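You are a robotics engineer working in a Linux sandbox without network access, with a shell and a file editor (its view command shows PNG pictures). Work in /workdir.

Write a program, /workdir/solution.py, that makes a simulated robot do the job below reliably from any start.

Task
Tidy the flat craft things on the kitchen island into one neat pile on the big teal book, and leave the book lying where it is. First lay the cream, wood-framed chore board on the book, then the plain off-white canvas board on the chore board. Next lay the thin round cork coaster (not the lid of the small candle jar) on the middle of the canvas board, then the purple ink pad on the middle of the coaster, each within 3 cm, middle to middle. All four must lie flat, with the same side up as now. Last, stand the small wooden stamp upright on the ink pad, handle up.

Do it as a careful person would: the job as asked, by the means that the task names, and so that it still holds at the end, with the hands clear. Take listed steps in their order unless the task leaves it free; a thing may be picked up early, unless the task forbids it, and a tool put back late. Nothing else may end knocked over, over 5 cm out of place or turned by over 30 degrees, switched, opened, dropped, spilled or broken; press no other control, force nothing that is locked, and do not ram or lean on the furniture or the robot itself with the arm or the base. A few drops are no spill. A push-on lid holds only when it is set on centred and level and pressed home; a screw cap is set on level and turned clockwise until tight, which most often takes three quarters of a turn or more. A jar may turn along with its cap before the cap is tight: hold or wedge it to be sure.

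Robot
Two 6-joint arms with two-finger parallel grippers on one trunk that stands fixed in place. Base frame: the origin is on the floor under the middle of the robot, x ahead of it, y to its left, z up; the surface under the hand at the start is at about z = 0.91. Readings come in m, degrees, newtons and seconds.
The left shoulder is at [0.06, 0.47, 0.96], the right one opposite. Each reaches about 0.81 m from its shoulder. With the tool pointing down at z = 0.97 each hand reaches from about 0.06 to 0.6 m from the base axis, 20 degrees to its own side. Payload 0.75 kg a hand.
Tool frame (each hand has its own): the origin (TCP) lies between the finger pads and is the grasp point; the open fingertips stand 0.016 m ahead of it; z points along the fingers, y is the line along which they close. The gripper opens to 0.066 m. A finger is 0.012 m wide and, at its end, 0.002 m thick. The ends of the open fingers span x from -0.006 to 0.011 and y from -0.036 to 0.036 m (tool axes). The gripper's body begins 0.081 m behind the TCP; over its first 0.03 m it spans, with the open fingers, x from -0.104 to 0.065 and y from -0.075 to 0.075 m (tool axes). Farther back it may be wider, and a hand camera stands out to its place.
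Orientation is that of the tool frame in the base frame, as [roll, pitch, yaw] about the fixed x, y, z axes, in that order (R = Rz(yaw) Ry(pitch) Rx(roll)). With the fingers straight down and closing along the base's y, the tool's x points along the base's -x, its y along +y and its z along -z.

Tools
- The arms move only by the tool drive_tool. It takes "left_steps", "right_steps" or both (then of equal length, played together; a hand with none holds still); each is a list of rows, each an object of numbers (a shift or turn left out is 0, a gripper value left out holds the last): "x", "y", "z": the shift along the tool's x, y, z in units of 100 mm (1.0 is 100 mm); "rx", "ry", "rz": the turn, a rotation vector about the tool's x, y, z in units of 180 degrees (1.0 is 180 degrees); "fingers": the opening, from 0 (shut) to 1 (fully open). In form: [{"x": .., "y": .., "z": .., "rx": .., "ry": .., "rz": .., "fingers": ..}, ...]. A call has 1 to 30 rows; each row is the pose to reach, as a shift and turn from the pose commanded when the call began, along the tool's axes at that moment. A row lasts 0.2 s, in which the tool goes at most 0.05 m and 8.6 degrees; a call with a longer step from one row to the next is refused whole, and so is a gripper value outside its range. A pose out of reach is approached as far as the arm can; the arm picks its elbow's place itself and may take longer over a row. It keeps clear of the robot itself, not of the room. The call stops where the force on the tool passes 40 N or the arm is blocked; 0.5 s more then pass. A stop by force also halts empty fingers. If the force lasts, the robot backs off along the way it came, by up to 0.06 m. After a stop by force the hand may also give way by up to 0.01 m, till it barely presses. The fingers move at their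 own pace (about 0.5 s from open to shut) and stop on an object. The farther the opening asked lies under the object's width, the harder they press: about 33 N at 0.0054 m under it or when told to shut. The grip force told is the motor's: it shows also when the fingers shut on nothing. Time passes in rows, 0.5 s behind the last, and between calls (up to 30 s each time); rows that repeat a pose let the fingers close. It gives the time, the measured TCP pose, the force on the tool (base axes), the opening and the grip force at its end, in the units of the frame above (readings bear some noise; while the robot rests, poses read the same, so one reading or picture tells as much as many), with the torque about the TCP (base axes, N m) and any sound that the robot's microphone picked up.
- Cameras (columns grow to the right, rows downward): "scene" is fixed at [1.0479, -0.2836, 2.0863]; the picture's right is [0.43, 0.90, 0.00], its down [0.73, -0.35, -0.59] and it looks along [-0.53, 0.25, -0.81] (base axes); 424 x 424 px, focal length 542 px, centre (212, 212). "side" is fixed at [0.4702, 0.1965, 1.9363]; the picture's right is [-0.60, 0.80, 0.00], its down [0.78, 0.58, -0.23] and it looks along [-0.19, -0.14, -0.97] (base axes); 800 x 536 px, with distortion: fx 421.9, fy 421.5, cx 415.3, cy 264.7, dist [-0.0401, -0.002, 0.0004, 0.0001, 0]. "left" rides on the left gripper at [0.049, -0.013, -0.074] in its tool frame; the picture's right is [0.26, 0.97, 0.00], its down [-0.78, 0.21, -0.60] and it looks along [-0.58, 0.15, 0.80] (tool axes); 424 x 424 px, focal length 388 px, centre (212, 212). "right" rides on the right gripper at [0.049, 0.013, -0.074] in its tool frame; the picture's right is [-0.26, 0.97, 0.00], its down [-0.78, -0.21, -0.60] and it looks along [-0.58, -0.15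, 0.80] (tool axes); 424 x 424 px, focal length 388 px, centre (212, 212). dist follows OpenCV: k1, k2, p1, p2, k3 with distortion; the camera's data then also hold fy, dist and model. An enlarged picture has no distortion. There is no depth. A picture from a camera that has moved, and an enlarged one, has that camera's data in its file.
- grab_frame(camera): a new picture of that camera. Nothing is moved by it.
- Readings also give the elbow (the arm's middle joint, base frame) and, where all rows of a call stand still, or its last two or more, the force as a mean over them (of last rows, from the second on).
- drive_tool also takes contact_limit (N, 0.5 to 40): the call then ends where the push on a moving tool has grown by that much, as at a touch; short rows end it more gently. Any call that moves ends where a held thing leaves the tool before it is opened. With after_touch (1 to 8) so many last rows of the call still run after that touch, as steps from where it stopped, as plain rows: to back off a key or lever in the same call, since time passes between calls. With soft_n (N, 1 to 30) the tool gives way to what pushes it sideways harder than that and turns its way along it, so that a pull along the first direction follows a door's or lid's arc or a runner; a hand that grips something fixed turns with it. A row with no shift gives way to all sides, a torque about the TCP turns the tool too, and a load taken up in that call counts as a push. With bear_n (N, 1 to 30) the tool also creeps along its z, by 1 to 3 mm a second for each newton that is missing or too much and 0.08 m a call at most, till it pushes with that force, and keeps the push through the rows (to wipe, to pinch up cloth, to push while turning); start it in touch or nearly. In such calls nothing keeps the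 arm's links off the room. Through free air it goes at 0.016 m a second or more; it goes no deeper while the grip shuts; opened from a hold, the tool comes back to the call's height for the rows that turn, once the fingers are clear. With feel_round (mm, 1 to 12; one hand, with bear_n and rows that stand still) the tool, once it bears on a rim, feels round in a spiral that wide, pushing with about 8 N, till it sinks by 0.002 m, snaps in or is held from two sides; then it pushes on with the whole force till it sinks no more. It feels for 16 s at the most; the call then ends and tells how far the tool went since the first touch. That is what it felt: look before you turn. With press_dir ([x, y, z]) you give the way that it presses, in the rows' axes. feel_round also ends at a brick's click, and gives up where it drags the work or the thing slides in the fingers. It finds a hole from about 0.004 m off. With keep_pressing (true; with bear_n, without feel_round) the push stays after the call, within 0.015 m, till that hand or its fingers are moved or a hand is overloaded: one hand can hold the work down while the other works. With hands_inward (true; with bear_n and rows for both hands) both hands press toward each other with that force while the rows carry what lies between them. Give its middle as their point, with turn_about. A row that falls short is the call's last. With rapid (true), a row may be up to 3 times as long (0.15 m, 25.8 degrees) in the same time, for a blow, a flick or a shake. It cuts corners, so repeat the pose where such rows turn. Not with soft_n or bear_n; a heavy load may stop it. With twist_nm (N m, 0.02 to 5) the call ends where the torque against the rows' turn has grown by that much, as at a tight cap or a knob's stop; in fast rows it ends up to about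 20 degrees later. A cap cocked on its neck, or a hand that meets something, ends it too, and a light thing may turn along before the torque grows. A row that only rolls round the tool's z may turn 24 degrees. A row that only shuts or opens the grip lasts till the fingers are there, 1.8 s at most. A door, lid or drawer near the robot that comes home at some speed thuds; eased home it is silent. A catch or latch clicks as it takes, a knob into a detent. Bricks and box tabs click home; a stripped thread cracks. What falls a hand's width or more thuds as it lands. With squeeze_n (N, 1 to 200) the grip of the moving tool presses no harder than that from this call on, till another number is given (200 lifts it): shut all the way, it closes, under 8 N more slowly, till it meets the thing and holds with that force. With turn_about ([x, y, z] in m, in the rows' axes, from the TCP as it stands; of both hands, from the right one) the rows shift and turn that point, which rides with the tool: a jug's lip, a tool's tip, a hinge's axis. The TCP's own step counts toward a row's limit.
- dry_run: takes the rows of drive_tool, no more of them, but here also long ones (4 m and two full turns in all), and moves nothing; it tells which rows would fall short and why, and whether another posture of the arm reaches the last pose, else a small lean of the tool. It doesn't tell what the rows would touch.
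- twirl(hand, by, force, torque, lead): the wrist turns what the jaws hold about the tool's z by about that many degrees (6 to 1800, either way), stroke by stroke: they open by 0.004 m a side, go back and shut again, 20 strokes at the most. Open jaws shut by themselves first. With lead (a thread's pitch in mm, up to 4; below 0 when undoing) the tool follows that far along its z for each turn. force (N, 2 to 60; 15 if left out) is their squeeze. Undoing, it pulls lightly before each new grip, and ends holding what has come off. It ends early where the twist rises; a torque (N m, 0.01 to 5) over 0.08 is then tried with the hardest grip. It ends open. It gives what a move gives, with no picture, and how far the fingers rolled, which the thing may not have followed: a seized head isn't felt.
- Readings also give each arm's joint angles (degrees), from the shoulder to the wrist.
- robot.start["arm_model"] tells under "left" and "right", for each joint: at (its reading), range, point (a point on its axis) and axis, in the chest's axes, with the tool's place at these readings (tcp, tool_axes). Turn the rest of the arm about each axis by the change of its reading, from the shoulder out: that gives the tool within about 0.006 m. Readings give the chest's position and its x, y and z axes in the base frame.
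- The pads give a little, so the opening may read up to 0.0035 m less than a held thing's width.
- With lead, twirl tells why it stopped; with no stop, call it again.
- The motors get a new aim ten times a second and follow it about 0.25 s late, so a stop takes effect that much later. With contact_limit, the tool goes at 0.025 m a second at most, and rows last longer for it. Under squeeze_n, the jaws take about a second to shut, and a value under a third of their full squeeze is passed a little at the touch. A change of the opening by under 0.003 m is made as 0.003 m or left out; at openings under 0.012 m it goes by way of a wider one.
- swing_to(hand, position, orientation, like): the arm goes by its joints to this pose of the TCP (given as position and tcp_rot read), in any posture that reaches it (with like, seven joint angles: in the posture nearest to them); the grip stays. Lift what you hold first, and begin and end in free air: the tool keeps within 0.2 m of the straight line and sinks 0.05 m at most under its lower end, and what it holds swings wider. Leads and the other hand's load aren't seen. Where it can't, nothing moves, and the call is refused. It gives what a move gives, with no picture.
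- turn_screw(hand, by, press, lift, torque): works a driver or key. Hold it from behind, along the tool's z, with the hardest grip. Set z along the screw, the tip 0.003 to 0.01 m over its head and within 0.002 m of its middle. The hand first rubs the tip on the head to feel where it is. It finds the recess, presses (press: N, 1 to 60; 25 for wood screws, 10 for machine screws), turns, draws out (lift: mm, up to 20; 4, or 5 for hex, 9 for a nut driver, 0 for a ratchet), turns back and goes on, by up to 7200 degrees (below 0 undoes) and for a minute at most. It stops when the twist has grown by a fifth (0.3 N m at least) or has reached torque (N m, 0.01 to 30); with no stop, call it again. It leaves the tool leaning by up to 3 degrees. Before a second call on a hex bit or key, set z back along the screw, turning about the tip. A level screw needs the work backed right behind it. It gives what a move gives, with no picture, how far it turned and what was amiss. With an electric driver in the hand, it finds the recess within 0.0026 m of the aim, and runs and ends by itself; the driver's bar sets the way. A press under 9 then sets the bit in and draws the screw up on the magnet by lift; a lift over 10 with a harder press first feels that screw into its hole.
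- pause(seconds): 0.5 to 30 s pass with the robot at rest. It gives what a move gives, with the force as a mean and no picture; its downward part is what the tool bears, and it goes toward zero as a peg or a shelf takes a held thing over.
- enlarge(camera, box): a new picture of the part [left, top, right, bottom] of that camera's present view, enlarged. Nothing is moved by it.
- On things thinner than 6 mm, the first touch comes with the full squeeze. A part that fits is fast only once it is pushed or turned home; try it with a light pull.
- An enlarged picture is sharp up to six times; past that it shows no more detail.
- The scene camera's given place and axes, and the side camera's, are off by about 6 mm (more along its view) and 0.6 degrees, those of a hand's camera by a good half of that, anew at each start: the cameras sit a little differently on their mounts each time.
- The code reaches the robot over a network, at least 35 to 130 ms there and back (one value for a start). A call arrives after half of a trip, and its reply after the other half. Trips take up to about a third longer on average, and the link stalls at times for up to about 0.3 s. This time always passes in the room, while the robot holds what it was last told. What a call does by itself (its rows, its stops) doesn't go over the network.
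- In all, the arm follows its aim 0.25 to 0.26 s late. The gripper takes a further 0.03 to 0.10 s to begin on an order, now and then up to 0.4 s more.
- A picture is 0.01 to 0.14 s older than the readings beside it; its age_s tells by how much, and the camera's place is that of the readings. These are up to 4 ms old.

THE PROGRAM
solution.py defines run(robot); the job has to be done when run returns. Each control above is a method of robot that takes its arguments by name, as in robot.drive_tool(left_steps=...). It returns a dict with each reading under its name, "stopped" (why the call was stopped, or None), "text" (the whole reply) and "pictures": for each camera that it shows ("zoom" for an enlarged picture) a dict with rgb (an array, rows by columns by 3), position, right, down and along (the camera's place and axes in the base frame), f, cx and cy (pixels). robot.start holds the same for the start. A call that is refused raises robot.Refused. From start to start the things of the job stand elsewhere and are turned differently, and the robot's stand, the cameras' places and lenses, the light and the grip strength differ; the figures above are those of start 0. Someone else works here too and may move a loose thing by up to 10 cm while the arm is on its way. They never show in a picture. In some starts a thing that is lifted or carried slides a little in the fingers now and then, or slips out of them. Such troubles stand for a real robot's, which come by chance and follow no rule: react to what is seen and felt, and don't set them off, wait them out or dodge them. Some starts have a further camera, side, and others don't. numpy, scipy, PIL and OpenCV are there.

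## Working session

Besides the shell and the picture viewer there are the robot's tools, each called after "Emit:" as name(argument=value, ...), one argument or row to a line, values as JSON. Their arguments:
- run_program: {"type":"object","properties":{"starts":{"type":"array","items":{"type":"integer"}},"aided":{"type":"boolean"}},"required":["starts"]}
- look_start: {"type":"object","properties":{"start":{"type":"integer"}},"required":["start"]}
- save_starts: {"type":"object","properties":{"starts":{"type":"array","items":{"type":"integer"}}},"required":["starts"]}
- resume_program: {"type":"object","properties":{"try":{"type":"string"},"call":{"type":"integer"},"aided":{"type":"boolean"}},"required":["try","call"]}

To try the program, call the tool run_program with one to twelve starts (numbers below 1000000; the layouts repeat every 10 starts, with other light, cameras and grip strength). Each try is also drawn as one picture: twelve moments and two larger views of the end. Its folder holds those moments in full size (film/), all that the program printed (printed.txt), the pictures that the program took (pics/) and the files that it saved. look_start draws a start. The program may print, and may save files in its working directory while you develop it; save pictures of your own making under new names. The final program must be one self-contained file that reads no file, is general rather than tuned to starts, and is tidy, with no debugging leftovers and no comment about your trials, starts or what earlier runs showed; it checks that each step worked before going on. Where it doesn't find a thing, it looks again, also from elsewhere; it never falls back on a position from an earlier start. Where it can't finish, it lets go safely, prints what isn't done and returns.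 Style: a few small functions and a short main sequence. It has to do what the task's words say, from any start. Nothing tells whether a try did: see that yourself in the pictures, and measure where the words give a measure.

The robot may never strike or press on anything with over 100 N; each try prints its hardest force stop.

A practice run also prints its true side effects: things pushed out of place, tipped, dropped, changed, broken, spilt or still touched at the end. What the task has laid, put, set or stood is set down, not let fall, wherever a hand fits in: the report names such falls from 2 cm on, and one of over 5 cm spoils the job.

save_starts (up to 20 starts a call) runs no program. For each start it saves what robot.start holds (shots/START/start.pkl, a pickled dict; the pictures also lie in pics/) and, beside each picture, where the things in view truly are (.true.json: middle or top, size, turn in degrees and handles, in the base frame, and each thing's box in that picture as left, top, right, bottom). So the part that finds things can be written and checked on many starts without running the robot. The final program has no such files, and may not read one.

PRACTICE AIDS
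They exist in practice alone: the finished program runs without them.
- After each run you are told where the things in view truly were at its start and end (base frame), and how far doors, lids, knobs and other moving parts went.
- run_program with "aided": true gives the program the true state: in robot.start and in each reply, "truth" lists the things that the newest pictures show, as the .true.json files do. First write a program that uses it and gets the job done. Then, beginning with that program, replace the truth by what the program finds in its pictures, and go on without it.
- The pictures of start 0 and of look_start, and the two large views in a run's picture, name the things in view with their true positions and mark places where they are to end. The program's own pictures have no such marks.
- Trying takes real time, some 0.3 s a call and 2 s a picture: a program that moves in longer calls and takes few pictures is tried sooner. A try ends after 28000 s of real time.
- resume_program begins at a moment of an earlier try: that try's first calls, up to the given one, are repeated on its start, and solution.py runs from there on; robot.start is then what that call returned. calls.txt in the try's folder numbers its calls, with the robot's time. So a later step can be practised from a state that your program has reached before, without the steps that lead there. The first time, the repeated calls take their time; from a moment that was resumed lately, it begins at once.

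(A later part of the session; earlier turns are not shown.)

Emit:
run_program(
  starts=[1,3,6,9],
  aided=true,
)

```text
start 1: the program ran to its end; ended at 244 s after 238 calls; force stops 0; side effects: none; picture: runs/006_start1/film.png
truly, at the start (base frame, m): chore board middle [0.385, 0.262, 0.913], turned 135.0 degrees; first atlas book middle [0.415, 0.03, 0.924], turned -179.0 degrees; canvas board middle [0.384, -0.171, 0.912], turned -179.0 degrees; cork coaster middle [0.45, -0.356, 0.913], turned -31.0 degrees; ink pad middle [0.638, 0.266, 0.916], turned 18.0 degrees; chore stamp middle [0.578, 0.188, 0.939], turned 69.0 degrees; cork candle lid middle [0.58, -0.315, 0.968], turned 90.0 degrees; cedar candle middle [0.58, -0.315, 0.935], turned 115.0 degrees
truly, at the end (base frame, m): chore board middle [0.421, 0.032, 0.941], turned 87.0 degrees; first atlas book middle [0.415, 0.03, 0.924], turned -148.0 degrees; canvas board middle [0.427, 0.033, 0.946], turned -179.0 degrees; cork coaster middle [0.379, -0.243, 0.913], turned -25.0 degrees; ink pad middle [0.638, 0.266, 0.916], turned 18.0 degrees; chore stamp middle [0.578, 0.188, 0.939], turned 69.0 degrees; cedar candle middle [0.58, -0.315, 0.935], turned 115.0 degrees; cork candle lid middle [0.58, -0.315, 0.968], turned 90.0 degrees
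truly, parts that move: gadget drawer slides from 0 (shut) to 420 (open) mm: 0 at the start, 0 to 0 on the way, 0 at the end
the chore board doesn't follow the fingers
the chore board doesn't follow the fingers
the coaster doesn't follow the fingers
the coaster doesn't follow the fingers
the coaster doesn't follow the fingers
the coaster doesn't follow the fingers
the coaster doesn't follow the fingers
the coaster doesn't follow the fingers
failed coaster

start 3: the program ran to its end; ended at 295 s after 305 calls; force stops 0; side effects: none; picture: runs/006_start3/film.png
truly, at the start (base frame, m): chore board middle [0.407, 0.263, 0.913], turned 74.0 degrees; first atlas book middle [0.465, 0.03, 0.924], turned -179.0 degrees; canvas board middle [0.446, -0.152, 0.912], turned -2.0 degrees; cork coaster middle [0.382, -0.343, 0.913], turned -135.0 degrees; ink pad middle [0.579, 0.233, 0.916], turned 91.0 degrees; chore stamp middle [0.694, 0.081, 0.939], turned 142.0 degrees; cork candle lid middle [0.63, -0.315, 0.968], turned 90.0 degrees
truly, at the end (base frame, m): chore board middle [0.474, 0.031, 0.941], turned 92.0 degrees; first atlas book middle [0.465, 0.03, 0.924], turned 152.0 degrees; canvas board middle [0.473, 0.027, 0.946], turned 2.0 degrees; cork coaster middle [0.476, 0.026, 0.951], turned -116.0 degrees; ink pad middle [0.477, 0.025, 0.96], turned 91.0 degrees; chore stamp middle [0.477, 0.025, 0.995], turned 130.0 degrees
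truly, parts that move: gadget drawer slides from 0 (shut) to 420 (open) mm: 0 at the start, 0 to 0 on the way, 0 at the end; thermometer power key slides from 0 (shut) to 2 (open) mm: -0 at the start, -0 to -0 on the way, -0 at the end
the chore board has moved
the coaster doesn't follow the fingers
the coaster doesn't follow the fingers
done

start 6: the program ran to its end; ended at 249 s after 221 calls; force stops 0; side effects: none; picture: runs/006_start6/film.png
truly, at the start (base frame, m): chore board middle [0.379, 0.367, 0.913], turned 71.0 degrees; first atlas book middle [0.415, 0.13, 0.924], turned -179.0 degrees; canvas board middle [0.372, -0.069, 0.912], turned -179.0 degrees; cork coaster middle [0.452, -0.271, 0.915], turned -84.0 degrees; ink pad middle [0.615, 0.365, 0.916], turned 18.0 degrees; chore stamp middle [0.598, 0.171, 0.939], turned 19.0 degrees; cork candle lid middle [0.58, -0.215, 0.968], turned 90.0 degrees; cedar candle middle [0.58, -0.215, 0.935], turned 115.0 degrees
truly, at the end (base frame, m): chore board middle [0.422, 0.135, 0.941], turned 89.0 degrees; first atlas book middle [0.415, 0.13, 0.924], turned -128.0 degrees; canvas board middle [0.431, 0.136, 0.946], turned -179.0 degrees; cork coaster middle [0.376, -0.146, 0.913], turned -77.0 degrees; ink pad middle [0.615, 0.365, 0.916], turned 18.0 degrees; chore stamp middle [0.598, 0.171, 0.939], turned 19.0 degrees; cedar candle middle [0.58, -0.215, 0.935], turned 115.0 degrees; cork candle lid middle [0.58, -0.215, 0.968], turned 90.0 degrees
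truly, parts that move: gadget drawer slides from 0 (shut) to 420 (open) mm: 0 at the start, 0 to 0 on the way, 0 at the end
the chore board doesn't follow the fingers
the chore board doesn't follow the fingers
the coaster doesn't follow the fingers
the coaster doesn't follow the fingers
the coaster doesn't follow the fingers
the coaster doesn't follow the fingers
the coaster doesn't follow the fingers
the coaster doesn't follow the fingers
failed coaster

start 9: the program ran to its end; ended at 255 s after 250 calls; force stops 0; side effects: cork coaster is still touched; picture: runs/006_start9/film.png
truly, at the start (base frame, m): chore board middle [0.404, 0.263, 0.913], turned -106.0 degrees; first atlas book middle [0.415, 0.03, 0.924], turned -179.0 degrees; canvas board middle [0.39, -0.19, 0.912], turned 90.0 degrees; cork coaster middle [0.448, -0.356, 0.913], turned 84.0 degrees; ink pad middle [0.662, 0.242, 0.916], turned -154.0 degrees; chore stamp middle [0.624, 0.113, 0.939], turned 41.0 degrees; cork candle lid middle [0.58, -0.315, 0.968], turned 90.0 degrees; cedar candle middle [0.58, -0.315, 0.935], turned 115.0 degrees
truly, at the end (base frame, m): chore board middle [0.422, 0.03, 0.941], turned -88.0 degrees; first atlas book middle [0.415, 0.03, 0.924], turned 173.0 degrees; canvas board middle [0.423, 0.029, 0.946], turned -178.0 degrees; cork coaster middle [0.285, -0.126, 0.913], turned 95.0 degrees; ink pad middle [0.662, 0.242, 0.916], turned -154.0 degrees; chore stamp middle [0.624, 0.113, 0.939], turned 41.0 degrees; cedar candle middle [0.58, -0.315, 0.935], turned 115.0 degrees; cork candle lid middle [0.58, -0.315, 0.968], turned 90.0 degrees
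truly, parts that move: gadget drawer slides from 0 (shut) to 420 (open) mm: 0 at the start, 0 to 0 on the way, 0 at the end
the chore board doesn't follow the fingers
the coaster doesn't follow the fingers
the coaster doesn't follow the fingers
the coaster doesn't follow the fingers
the coaster doesn't follow the fingers
the coaster doesn't follow the fingers
the coaster doesn't follow the fingers
failed coaster
```

```bash
cd /workdir && cut -c1-200 runs/006_start3/notes.txt; grep -A60 -m1 'STATE coaster' runs/006_start1/notes.txt | cut -c1-160 | head -24
```

```text
[32] left [-0.2, -0.37, 0.47, 0.38, 0.15, -7.14] [-0.0038, 0.0, -0.0005] [-0.0923, -0.2779, -0.0886]
[32] right [-1.05, -0.47, 0.23, 4.12, 0.26, -0.55] [0.0006, 0.0003, -0.001] [-0.0755, 0.0948, 0.0557]
[32] scene [-0.4594, 0.422, -0.0664] [0.0031, 0.0029, 0.0071]
[36] STATE chore board [-0.058, 0.233, -0.028] -17
[36] DRAG left [0.377, 0.2302]
[39] PRINT the chore board has moved
[43] STATE chore board [-0.049, 0.204, -0.028] -17
[43] DRAG left [0.377, 0.2302]
[48]    pressed  tip [0.4329, 0.2334, 0.9164] miss [-0.0008, -0.0005, 0.0074] F [6.9, -5.6, 20.5] w 0.0
[49]    dragged  tip [0.4002, 0.231, 0.9166] miss [0.0053, 0.001, 0.0076] F [17.2, -8.6, 8.4] w 0.0
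[51]    dragged  tip [0.3938, 0.2316, 0.9159] miss [0.0048, 0.0023, 0.0069] F [17.5, -8.3, 7.7] w 0.0
[53]    dragged  tip [0.3899, 0.23, 0.9165] miss [0.0049, 0.0016, 0.0075] F [16.7, -8.8, 7.9] w 0.0
[59] STATE chore board [-0.087, 0.2, -0.028] -17
[59] CARRY left [-10.0, 17.0, 8.0]
[64]    ready    tip [0.2638, 0.2499, 0.9424] miss [-0.0004, -0.0001, -0.0007] F [-0.9, 2.4, -12.2] w 0.0301 [0.378, 0.23, 0.913] 74.0 0 [0.91, 0.916]
[71]    at grasp tip [0.3036, 0.2428, 0.913] miss [-0.0001, -0.0003, -0.0001] F [3.8, -9.3, -10.4] w 0.0301 [0.378, 0.23, 0.913] 74.0 0 [0.91, 0.916]
[72]    gripped  tip [0.304, 0.2432, 0.9152] miss [0.0004, 0.0001, 0.002] F [1.1, -6.6, -7.6] w 0.0074
[75]    lifted   tip [0.3042, 0.2408, 0.9807] miss [-0.0007, -0.0021, -0.0016] F [0.9, 1.0, -13.4] w 0.0052 [0.378, 0.228, 0.97] 74.0 8 [0.952, 0.988]
[79]    hover    tip [0.392, 0.0207, 0.9828] miss [0.0006, -0.0003, 0.0004] F [-3.3, 18.3, 2.1] w 0.0052 [0.466, 0.03, 0.971] 91.0 8 [0.953, 0.989]
[80]    held off [-0.0002, -0.0004, -0.0013]
[84]    landed   tip [0.391, 0.0211, 0.9668] miss [-0.0003, 0.0, 0.0003] F [-0.2, 0.1, 4.6] w 0.0052 [0.465, 0.031, 0.954] 91.0 8 [0.938, 0.97]
[85]    opened   tip [0.3923, 0.0205, 0.9722] miss [0.0009, -0.0004, 0.0055] F [-0.2, -7.6, 9.2] w 0.0286
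[87]    away     tip [0.4076, 0.0235, 0.9611] miss [0.0002, 0.0005, 0.001] F [-9.4, 22.8, -5.0] w 0.0659 [0.473, 0.031, 0.947] 92.0 3 [0.938, 0.956]
[89]    away     tip [0.3703, 0.0197, 0.9601] miss [0.0024, 0.0014, -0.0] F [10.9, -22.1, 0.7] w 0.0655 [0.475, 0.031, 0.941] 92.0 0 [0.938, 0.944]
[92]    away     tip [0.3569, 0.0157, 0.991] miss [-0.001, -0.0012, 0.001] F [-0.2, 2.3, -8.5] w 0.0657 [0.475, 0.031, 0.941] 92.0 0 [0.938, 0.944]
[96] STATE chore board [0.01, 0.001, -0.0] 1
[98] STATE canvas board [-0.029, -0.183, -0.034] -4
[98] DRAG right [0.3781, -0.153]
[103]    pressed  tip [0.465, -0.1526, 0.915] miss [0.0004, -0.0006, 0.008] F [5.2, 3.4, 16.6] w 0.0
[104]    dragged  tip [0.4012, -0.1537, 0.915] miss [0.0042, -0.0008, 0.008] F [14.5, 12.2, 7.2] w 0.0
[106]    dragged  tip [0.3971, -0.1541, 0.9147] miss [0.0051, -0.0013, 0.0077] F [15.9, 10.4, 7.4] w 0.0
[112] STATE canvas board [-0.096, -0.184, -0.034] -4
[112] CARRY right [0.0, 3.0, 8.0]
[117]    ready    tip [0.2596, -0.154, 0.942] miss [0.0006, -0.0009, -0.0001] F [0.7, -10.2, 2.4] w 0.0301 [0.379, -0.153, 0.912] -2.0 0 [0.91, 0.914]
[123]    at grasp tip [0.3062, -0.1522, 0.9127] miss [0.0011, 0.0007, 0.0006] F [-2.3, 4.0, 4.5] w 0.0301 [0.379, -0.153, 0.912] -2.0 0 [0.91, 0.914]
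[124]    gripped  tip [0.3063, -0.1522, 0.9135] miss [0.0013, 0.0007, 0.0014] F [-1.3, 0.0, 4.9] w 0.0058
[127]    lifted   tip [0.3056, -0.1511, 0.9881] miss [-0.0008, 0.0019, 0.0008] F [1.2, -1.2, -9.6] w 0.0029 [0.378, -0.152, 0.979] -2.0 8 [0.962, 0.995]
[133]    hover    tip [0.4026, 0.0271, 0.9859] miss [0.0, -0.0001, -0.0014] F [5.0, 20.8, -4.8] w 0.0029 [0.476, 0.028, 0.976] 1.0 8 [0.959, 0.993]
[134]    held off [0.0002, -0.0029, 0.0002]
[138]    landed   tip [0.4023, 0.0272, 0.9716] miss [-0.0003, -0.0001, 0.0003] F [0.9, 4.1, 3.8] w 0.0029 [0.475, 0.028, 0.961] 1.0 8 [0.943, 0.979]
[139]    opened   tip [0.4023, 0.0272, 0.9716] miss [-0.0003, -0.0001, 0.0003] F [1.2, 1.4, 3.7] w 0.0299
[141]    away     tip [0.417, 0.0276, 0.9678] miss [0.0008, -0.0004, 0.0017] F [-11.3, -25.2, -6.0] w 0.0661 [0.479, 0.028, 0.958] 2.0 7 [0.943, 0.972]
[144]    away     tip [0.3725, 0.0254, 0.9653] miss [-0.0004, -0.0002, -0.0008] F [0.7, -2.0, -8.6] w 0.0659 [0.475, 0.028, 0.946] 2.0 0 [0.944, 0.948]
[146]    away     tip [0.362, 0.0254, 0.9975] miss [-0.0008, 0.0002, 0.0015] F [0.1, -3.2, -7.3] w 0.0659 [0.475, 0.028, 0.946] 2.0 0 [0.944, 0.948]
[150] STATE canvas board [0.001, -0.003, 0.0] 0
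[152] STATE coaster [-0.093, -0.371, -0.038] 43
[152] DRAG right [0.331, -0.1233]
[157]    pressed  tip [0.3929, -0.3421, 0.9164] miss [-0.0011, 0.0008, 0.0074] F [2.2, -0.6, 23.2] w 0.0
[158]    dragged  tip [0.3424, -0.1232, 0.9104] miss [-0.0007, 0.0001, 0.0014] F [-9.2, -14.1, -2.3] w 0.0
[159] PRINT the coaster doesn't follow the fingers
[163] STATE coaster [-0.114, -0.254, -0.038] 46
[163] DRAG right [0.331, -0.1233]
[169]    pressed  tip [0.3737, -0.2271, 0.9167] miss [0.0005, -0.0012, 0.0077] F [3.2, 4.2, 21.7] w 0.0
[170]    dragged  tip [0.349, -0.1265, 0.9162] miss [0.0058, -0.0032, 0.0072] F [-7.1, -16.0, 4.8] w 0.0
[171] PRINT the coaster doesn't follow the fingers
[175] STATE coaster [-0.124, -0.198, -0.038] 47
[175] DRAG right [0.331, -0.1233]
[180]    pressed  tip [0.3632, -0.17, 0.9163] miss [0.0, -0.0, 0.0073] F [4.1, 3.6, 20.3] w 0.0
[181]    dragged  tip [0.3483, -0.1267, 0.916] miss [0.0051, -0.0035, 0.007] F [-6.9, -15.2, 4.5] w 0.0
[183]    dragged  tip [0.3398, -0.1167, 0.9161] miss [0.0056, -0.0033, 0.0071] F [-5.2, -12.8, 3.2] w 0.0
[189] STATE coaster [-0.144, -0.15, -0.038] 47
[189] CARRY right [0.0, 15.0, 26.0]
[193]    ready    tip [0.2668, -0.1222, 0.9403] miss [-0.0012, -0.0003, -0.0027] F [-0.6, -1.2, 4.7] w 0.0301 [0.331, -0.122, 0.913] -131.0 0 [0.91, 0.916]
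[200]    at grasp tip [0.305, -0.1227, 0.9122] miss [0.0, -0.0007, -0.0008] F [-3.4, -9.4, 4.6] w 0.0301 [0.331, -0.122, 0.913] -131.0 0 [0.91, 0.916]
[201]    gripped  tip [0.3063, -0.1216, 0.9149] miss [0.0013, 0.0003, 0.0017] F [-2.1, -6.3, 4.3] w 0.0065
[204]    lifted   tip [0.3122, -0.1211, 1.0002] miss [0.0011, 0.0009, 0.0005] F [-1.5, -0.6, -8.1] w 0.0049 [0.335, -0.122, 0.99] -128.0 26 [0.958, 1.022]
[208]    hover    tip [0.4563, 0.0228, 0.9992] miss [0.0005, -0.0001, -0.0005] F [1.6, 3.9, 5.5] w 0.0049 [0.478, 0.026, 0.989] -113.0 26 [0.957, 1.021]
[209]    held off [-0.0008, -0.003, 0.0013]
[216]    landed   tip [0.4552, 0.0232, 0.9839] miss [-0.0006, 0.0003, 0.0002] F [1.4, 4.7, 4.6] w 0.0049 [0.477, 0.027, 0.973] -113.0 26 [0.941, 1.005]
[217]    opened   tip [0.4547, 0.0229, 0.9822] miss [-0.0011, -0.0, -0.0015] F [-3.3, -8.1, 1.6] w 0.0299
[219]    away     tip [0.4685, 0.0258, 0.9722] miss [-0.0, -0.0004, 0.0021] F [-15.3, -24.1, -6.4] w 0.0659 [0.479, 0.027, 0.959] -115.0 10 [0.944, 0.974]
[221]    away     tip [0.4336, 0.0171, 0.9691] miss [0.0014, 0.0006, -0.001] F [12.2, 23.9, 2.7] w 0.0659 [0.476, 0.026, 0.951] -116.0 0 [0.948, 0.954]
[223]    away     tip [0.4225, 0.0149, 0.9992] miss [-0.0, 0.0009, -0.0009] F [-0.3, -1.4, -7.6] w 0.0659 [0.476, 0.026, 0.951] -116.0 0 [0.948, 0.954]
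[227] STATE coaster [0.003, -0.001, 0.0] 62
[229] STATE ink pad [0.103, 0.207, -0.044] 27
[229] CARRY left [271.0, 0.0, 65.0]
[237]    ready    tip [0.5786, 0.2433, 0.9553] miss [-0.0002, -0.0003, 0.001] F [22.7, -5.7, 0.4] w 0.0657 [0.579, 0.233, 0.916] 91.0 0 [0.91, 0.922]
[244]    at grasp tip [0.5782, 0.232, 0.9172] miss [-0.0008, -0.001, 0.0005] F [5.9, -0.8, 5.9] w 0.0657 [0.579, 0.233, 0.916] 91.0 0 [0.91, 0.922]
[245]    gripped  tip [0.5782, 0.232, 0.9166] miss [-0.0009, -0.001, -0.0] F [6.4, -1.4, 7.7] w 0.0549
[248]    lifted   tip [0.5795, 0.232, 0.976] miss [0.0005, -0.0011, -0.0006] F [-12.8, 3.3, -8.4] w 0.0549 [0.58, 0.233, 0.977] 91.0 0 [0.971, 0.984]
[252]    hover    tip [0.4761, 0.0252, 0.9767] miss [0.0002, -0.0008, 0.0] F [-25.1, 20.8, -10.9] w 0.0549 [0.476, 0.025, 0.975] 91.0 0 [0.969, 0.981]
[253]    held off [-0.0001, -0.0002, -0.001]
[260]    landed   tip [0.4759, 0.0248, 0.9613] miss [-0.0, -0.0011, 0.0006] F [23.6, -21.5, 7.0] w 0.0549 [0.477, 0.025, 0.96] 91.0 1 [0.954, 0.967]
[261]    opened   tip [0.476, 0.0248, 0.9613] miss [0.0, -0.0011, 0.0006] F [23.8, -20.4, 6.9] w 0.0659
[264]    away     tip [0.4762, 0.0363, 1.0019] miss [0.0003, -0.0002, 0.0036] F [-3.8, 4.0, -8.4] w 0.0659 [0.477, 0.025, 0.96] 91.0 0 [0.954, 0.966]
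[268] STATE ink pad [0.001, -0.001, 0.0] 27
[270] STATE stamp [0.217, 0.056, -0.056] 51
[270] CARRY left [-46.5358, -15.0, 25.0]
[277]    ready    tip [0.6853, 0.0889, 0.9772] miss [-0.0006, -0.0006, -0.0008] F [6.0, -2.7, -6.1] w 0.0659 [0.694, 0.081, 0.939] 142.0 0 [0.91, 0.968]
[285]    at grasp tip [0.7015, 0.0731, 0.9495] miss [-0.0, -0.0001, -0.0029] F [23.0, -9.6, -4.6] w 0.0659 [0.694, 0.081, 0.939] 142.0 0 [0.91, 0.968]
[286]    gripped  tip [0.7011, 0.0723, 0.9497] miss [-0.0004, -0.0008, -0.0028] F [23.0, -9.1, -0.5] w 0.0191
[289]    lifted   tip [0.701, 0.0708, 1.0186] miss [-0.0004, -0.0023, -0.0056] F [-1.3, -0.4, -9.4] w 0.0193 [0.693, 0.08, 1.009] 142.0 0 [0.98, 1.038]
[293]    hover    tip [0.4825, 0.015, 1.0247] miss [0.0003, -0.0004, 0.0003] F [14.3, -13.3, -4.0] w 0.0184 [0.478, 0.026, 1.014] 129.0 0 [0.985, 1.043]
[294]    held off [0.0007, 0.0014, 0.0027]
[298]    landed   tip [0.4818, 0.0149, 1.0097] miss [-0.0004, -0.0006, 0.0012] F [3.0, -0.3, 5.3] w 0.0184 [0.477, 0.025, 0.999] 129.0 1 [0.97, 1.029]
[299]    opened   tip [0.4817, 0.0152, 1.0064] miss [-0.0005, -0.0003, -0.0019] F [-4.4, 2.3, 2.5] w 0.0661
[301]    away     tip [0.4714, 0.0361, 1.0326] miss [-0.0, 0.0007, -0.0014] F [14.1, -12.9, -4.3] w 0.0661 [0.477, 0.025, 0.995] 130.0 0 [0.966, 1.024]
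[305] STATE stamp [0.0, 0.0, 0.0] 39
[305] PRINT done
[305] real 594 cpu 9
[172] STATE coaster [0.023, -0.389, -0.038] -32
[172] DRAG right [0.281, -0.1233]
[178]    pressed  tip [0.4617, -0.3562, 0.9139] miss [-0.0003, -0.0002, 0.0049] F [5.5, 1.5, 17.3] w 0.0
[179]    dragged  tip [0.2939, -0.1222, 0.91] miss [0.0008, 0.0011, 0.001] F [-8.2, -14.0, -2.4] w 0.0
[180] PRINT the coaster doesn't follow the fingers
[184] STATE coaster [0.011, -0.37, -0.038] -30
[184] DRAG right [0.281, -0.1233]
[191]    pressed  tip [0.4504, -0.3389, 0.9138] miss [0.0003, -0.0018, 0.0048] F [7.6, 1.9, 18.4] w 0.0
[192]    dragged  tip [0.2937, -0.1232, 0.9112] miss [0.0006, 0.0001, 0.0022] F [-8.0, -12.9, -3.0] w 0.0
[193] PRINT the coaster doesn't follow the fingers
[197] STATE coaster [-0.002, -0.343, -0.038] -30
[197] DRAG right [0.281, -0.1233]
[202]    pressed  tip [0.4357, -0.31, 0.9137] miss [-0.0014, 0.0001, 0.0047] F [6.4, 2.2, 20.2] w 0.0
[203]    dragged  tip [0.294, -0.1228, 0.91] miss [0.0009, 0.0006, 0.001] F [-9.0, -14.0, -2.9] w 0.0
[204] PRINT the coaster doesn't follow the fingers
[208] STATE coaster [-0.015, -0.321, -0.038] -29
[208] DRAG right [0.281, -0.1233]
[214]    pressed  tip [0.4241, -0.2883, 0.9141] miss [0.0, -0.0003, 0.0051] F [6.3, 3.1, 19.1] w 0.0
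[215]    dragged  tip [0.2952, -0.1236, 0.91] miss [0.0021, -0.0002, 0.001] F [-6.4, -14.7, -0.6] w 0.0
[216] PRINT the coaster doesn't follow the fingers
[220] STATE coaster [-0.03, -0.301, -0.038] -27
[220] DRAG right [0.281, -0.1233]
[225]    pressed  tip [0.4085, -0.267, 0.9144] miss [-0.0006, 0.001, 0.0054] F [5.2, 1.3, 20.1] w 0.0
[226]    dragged  tip [0.2926, -0.1221, 0.9105] miss [-0.0005, 0.0012, 0.0015] F [-7.5, -14.2, -0.9] w 0.0
```

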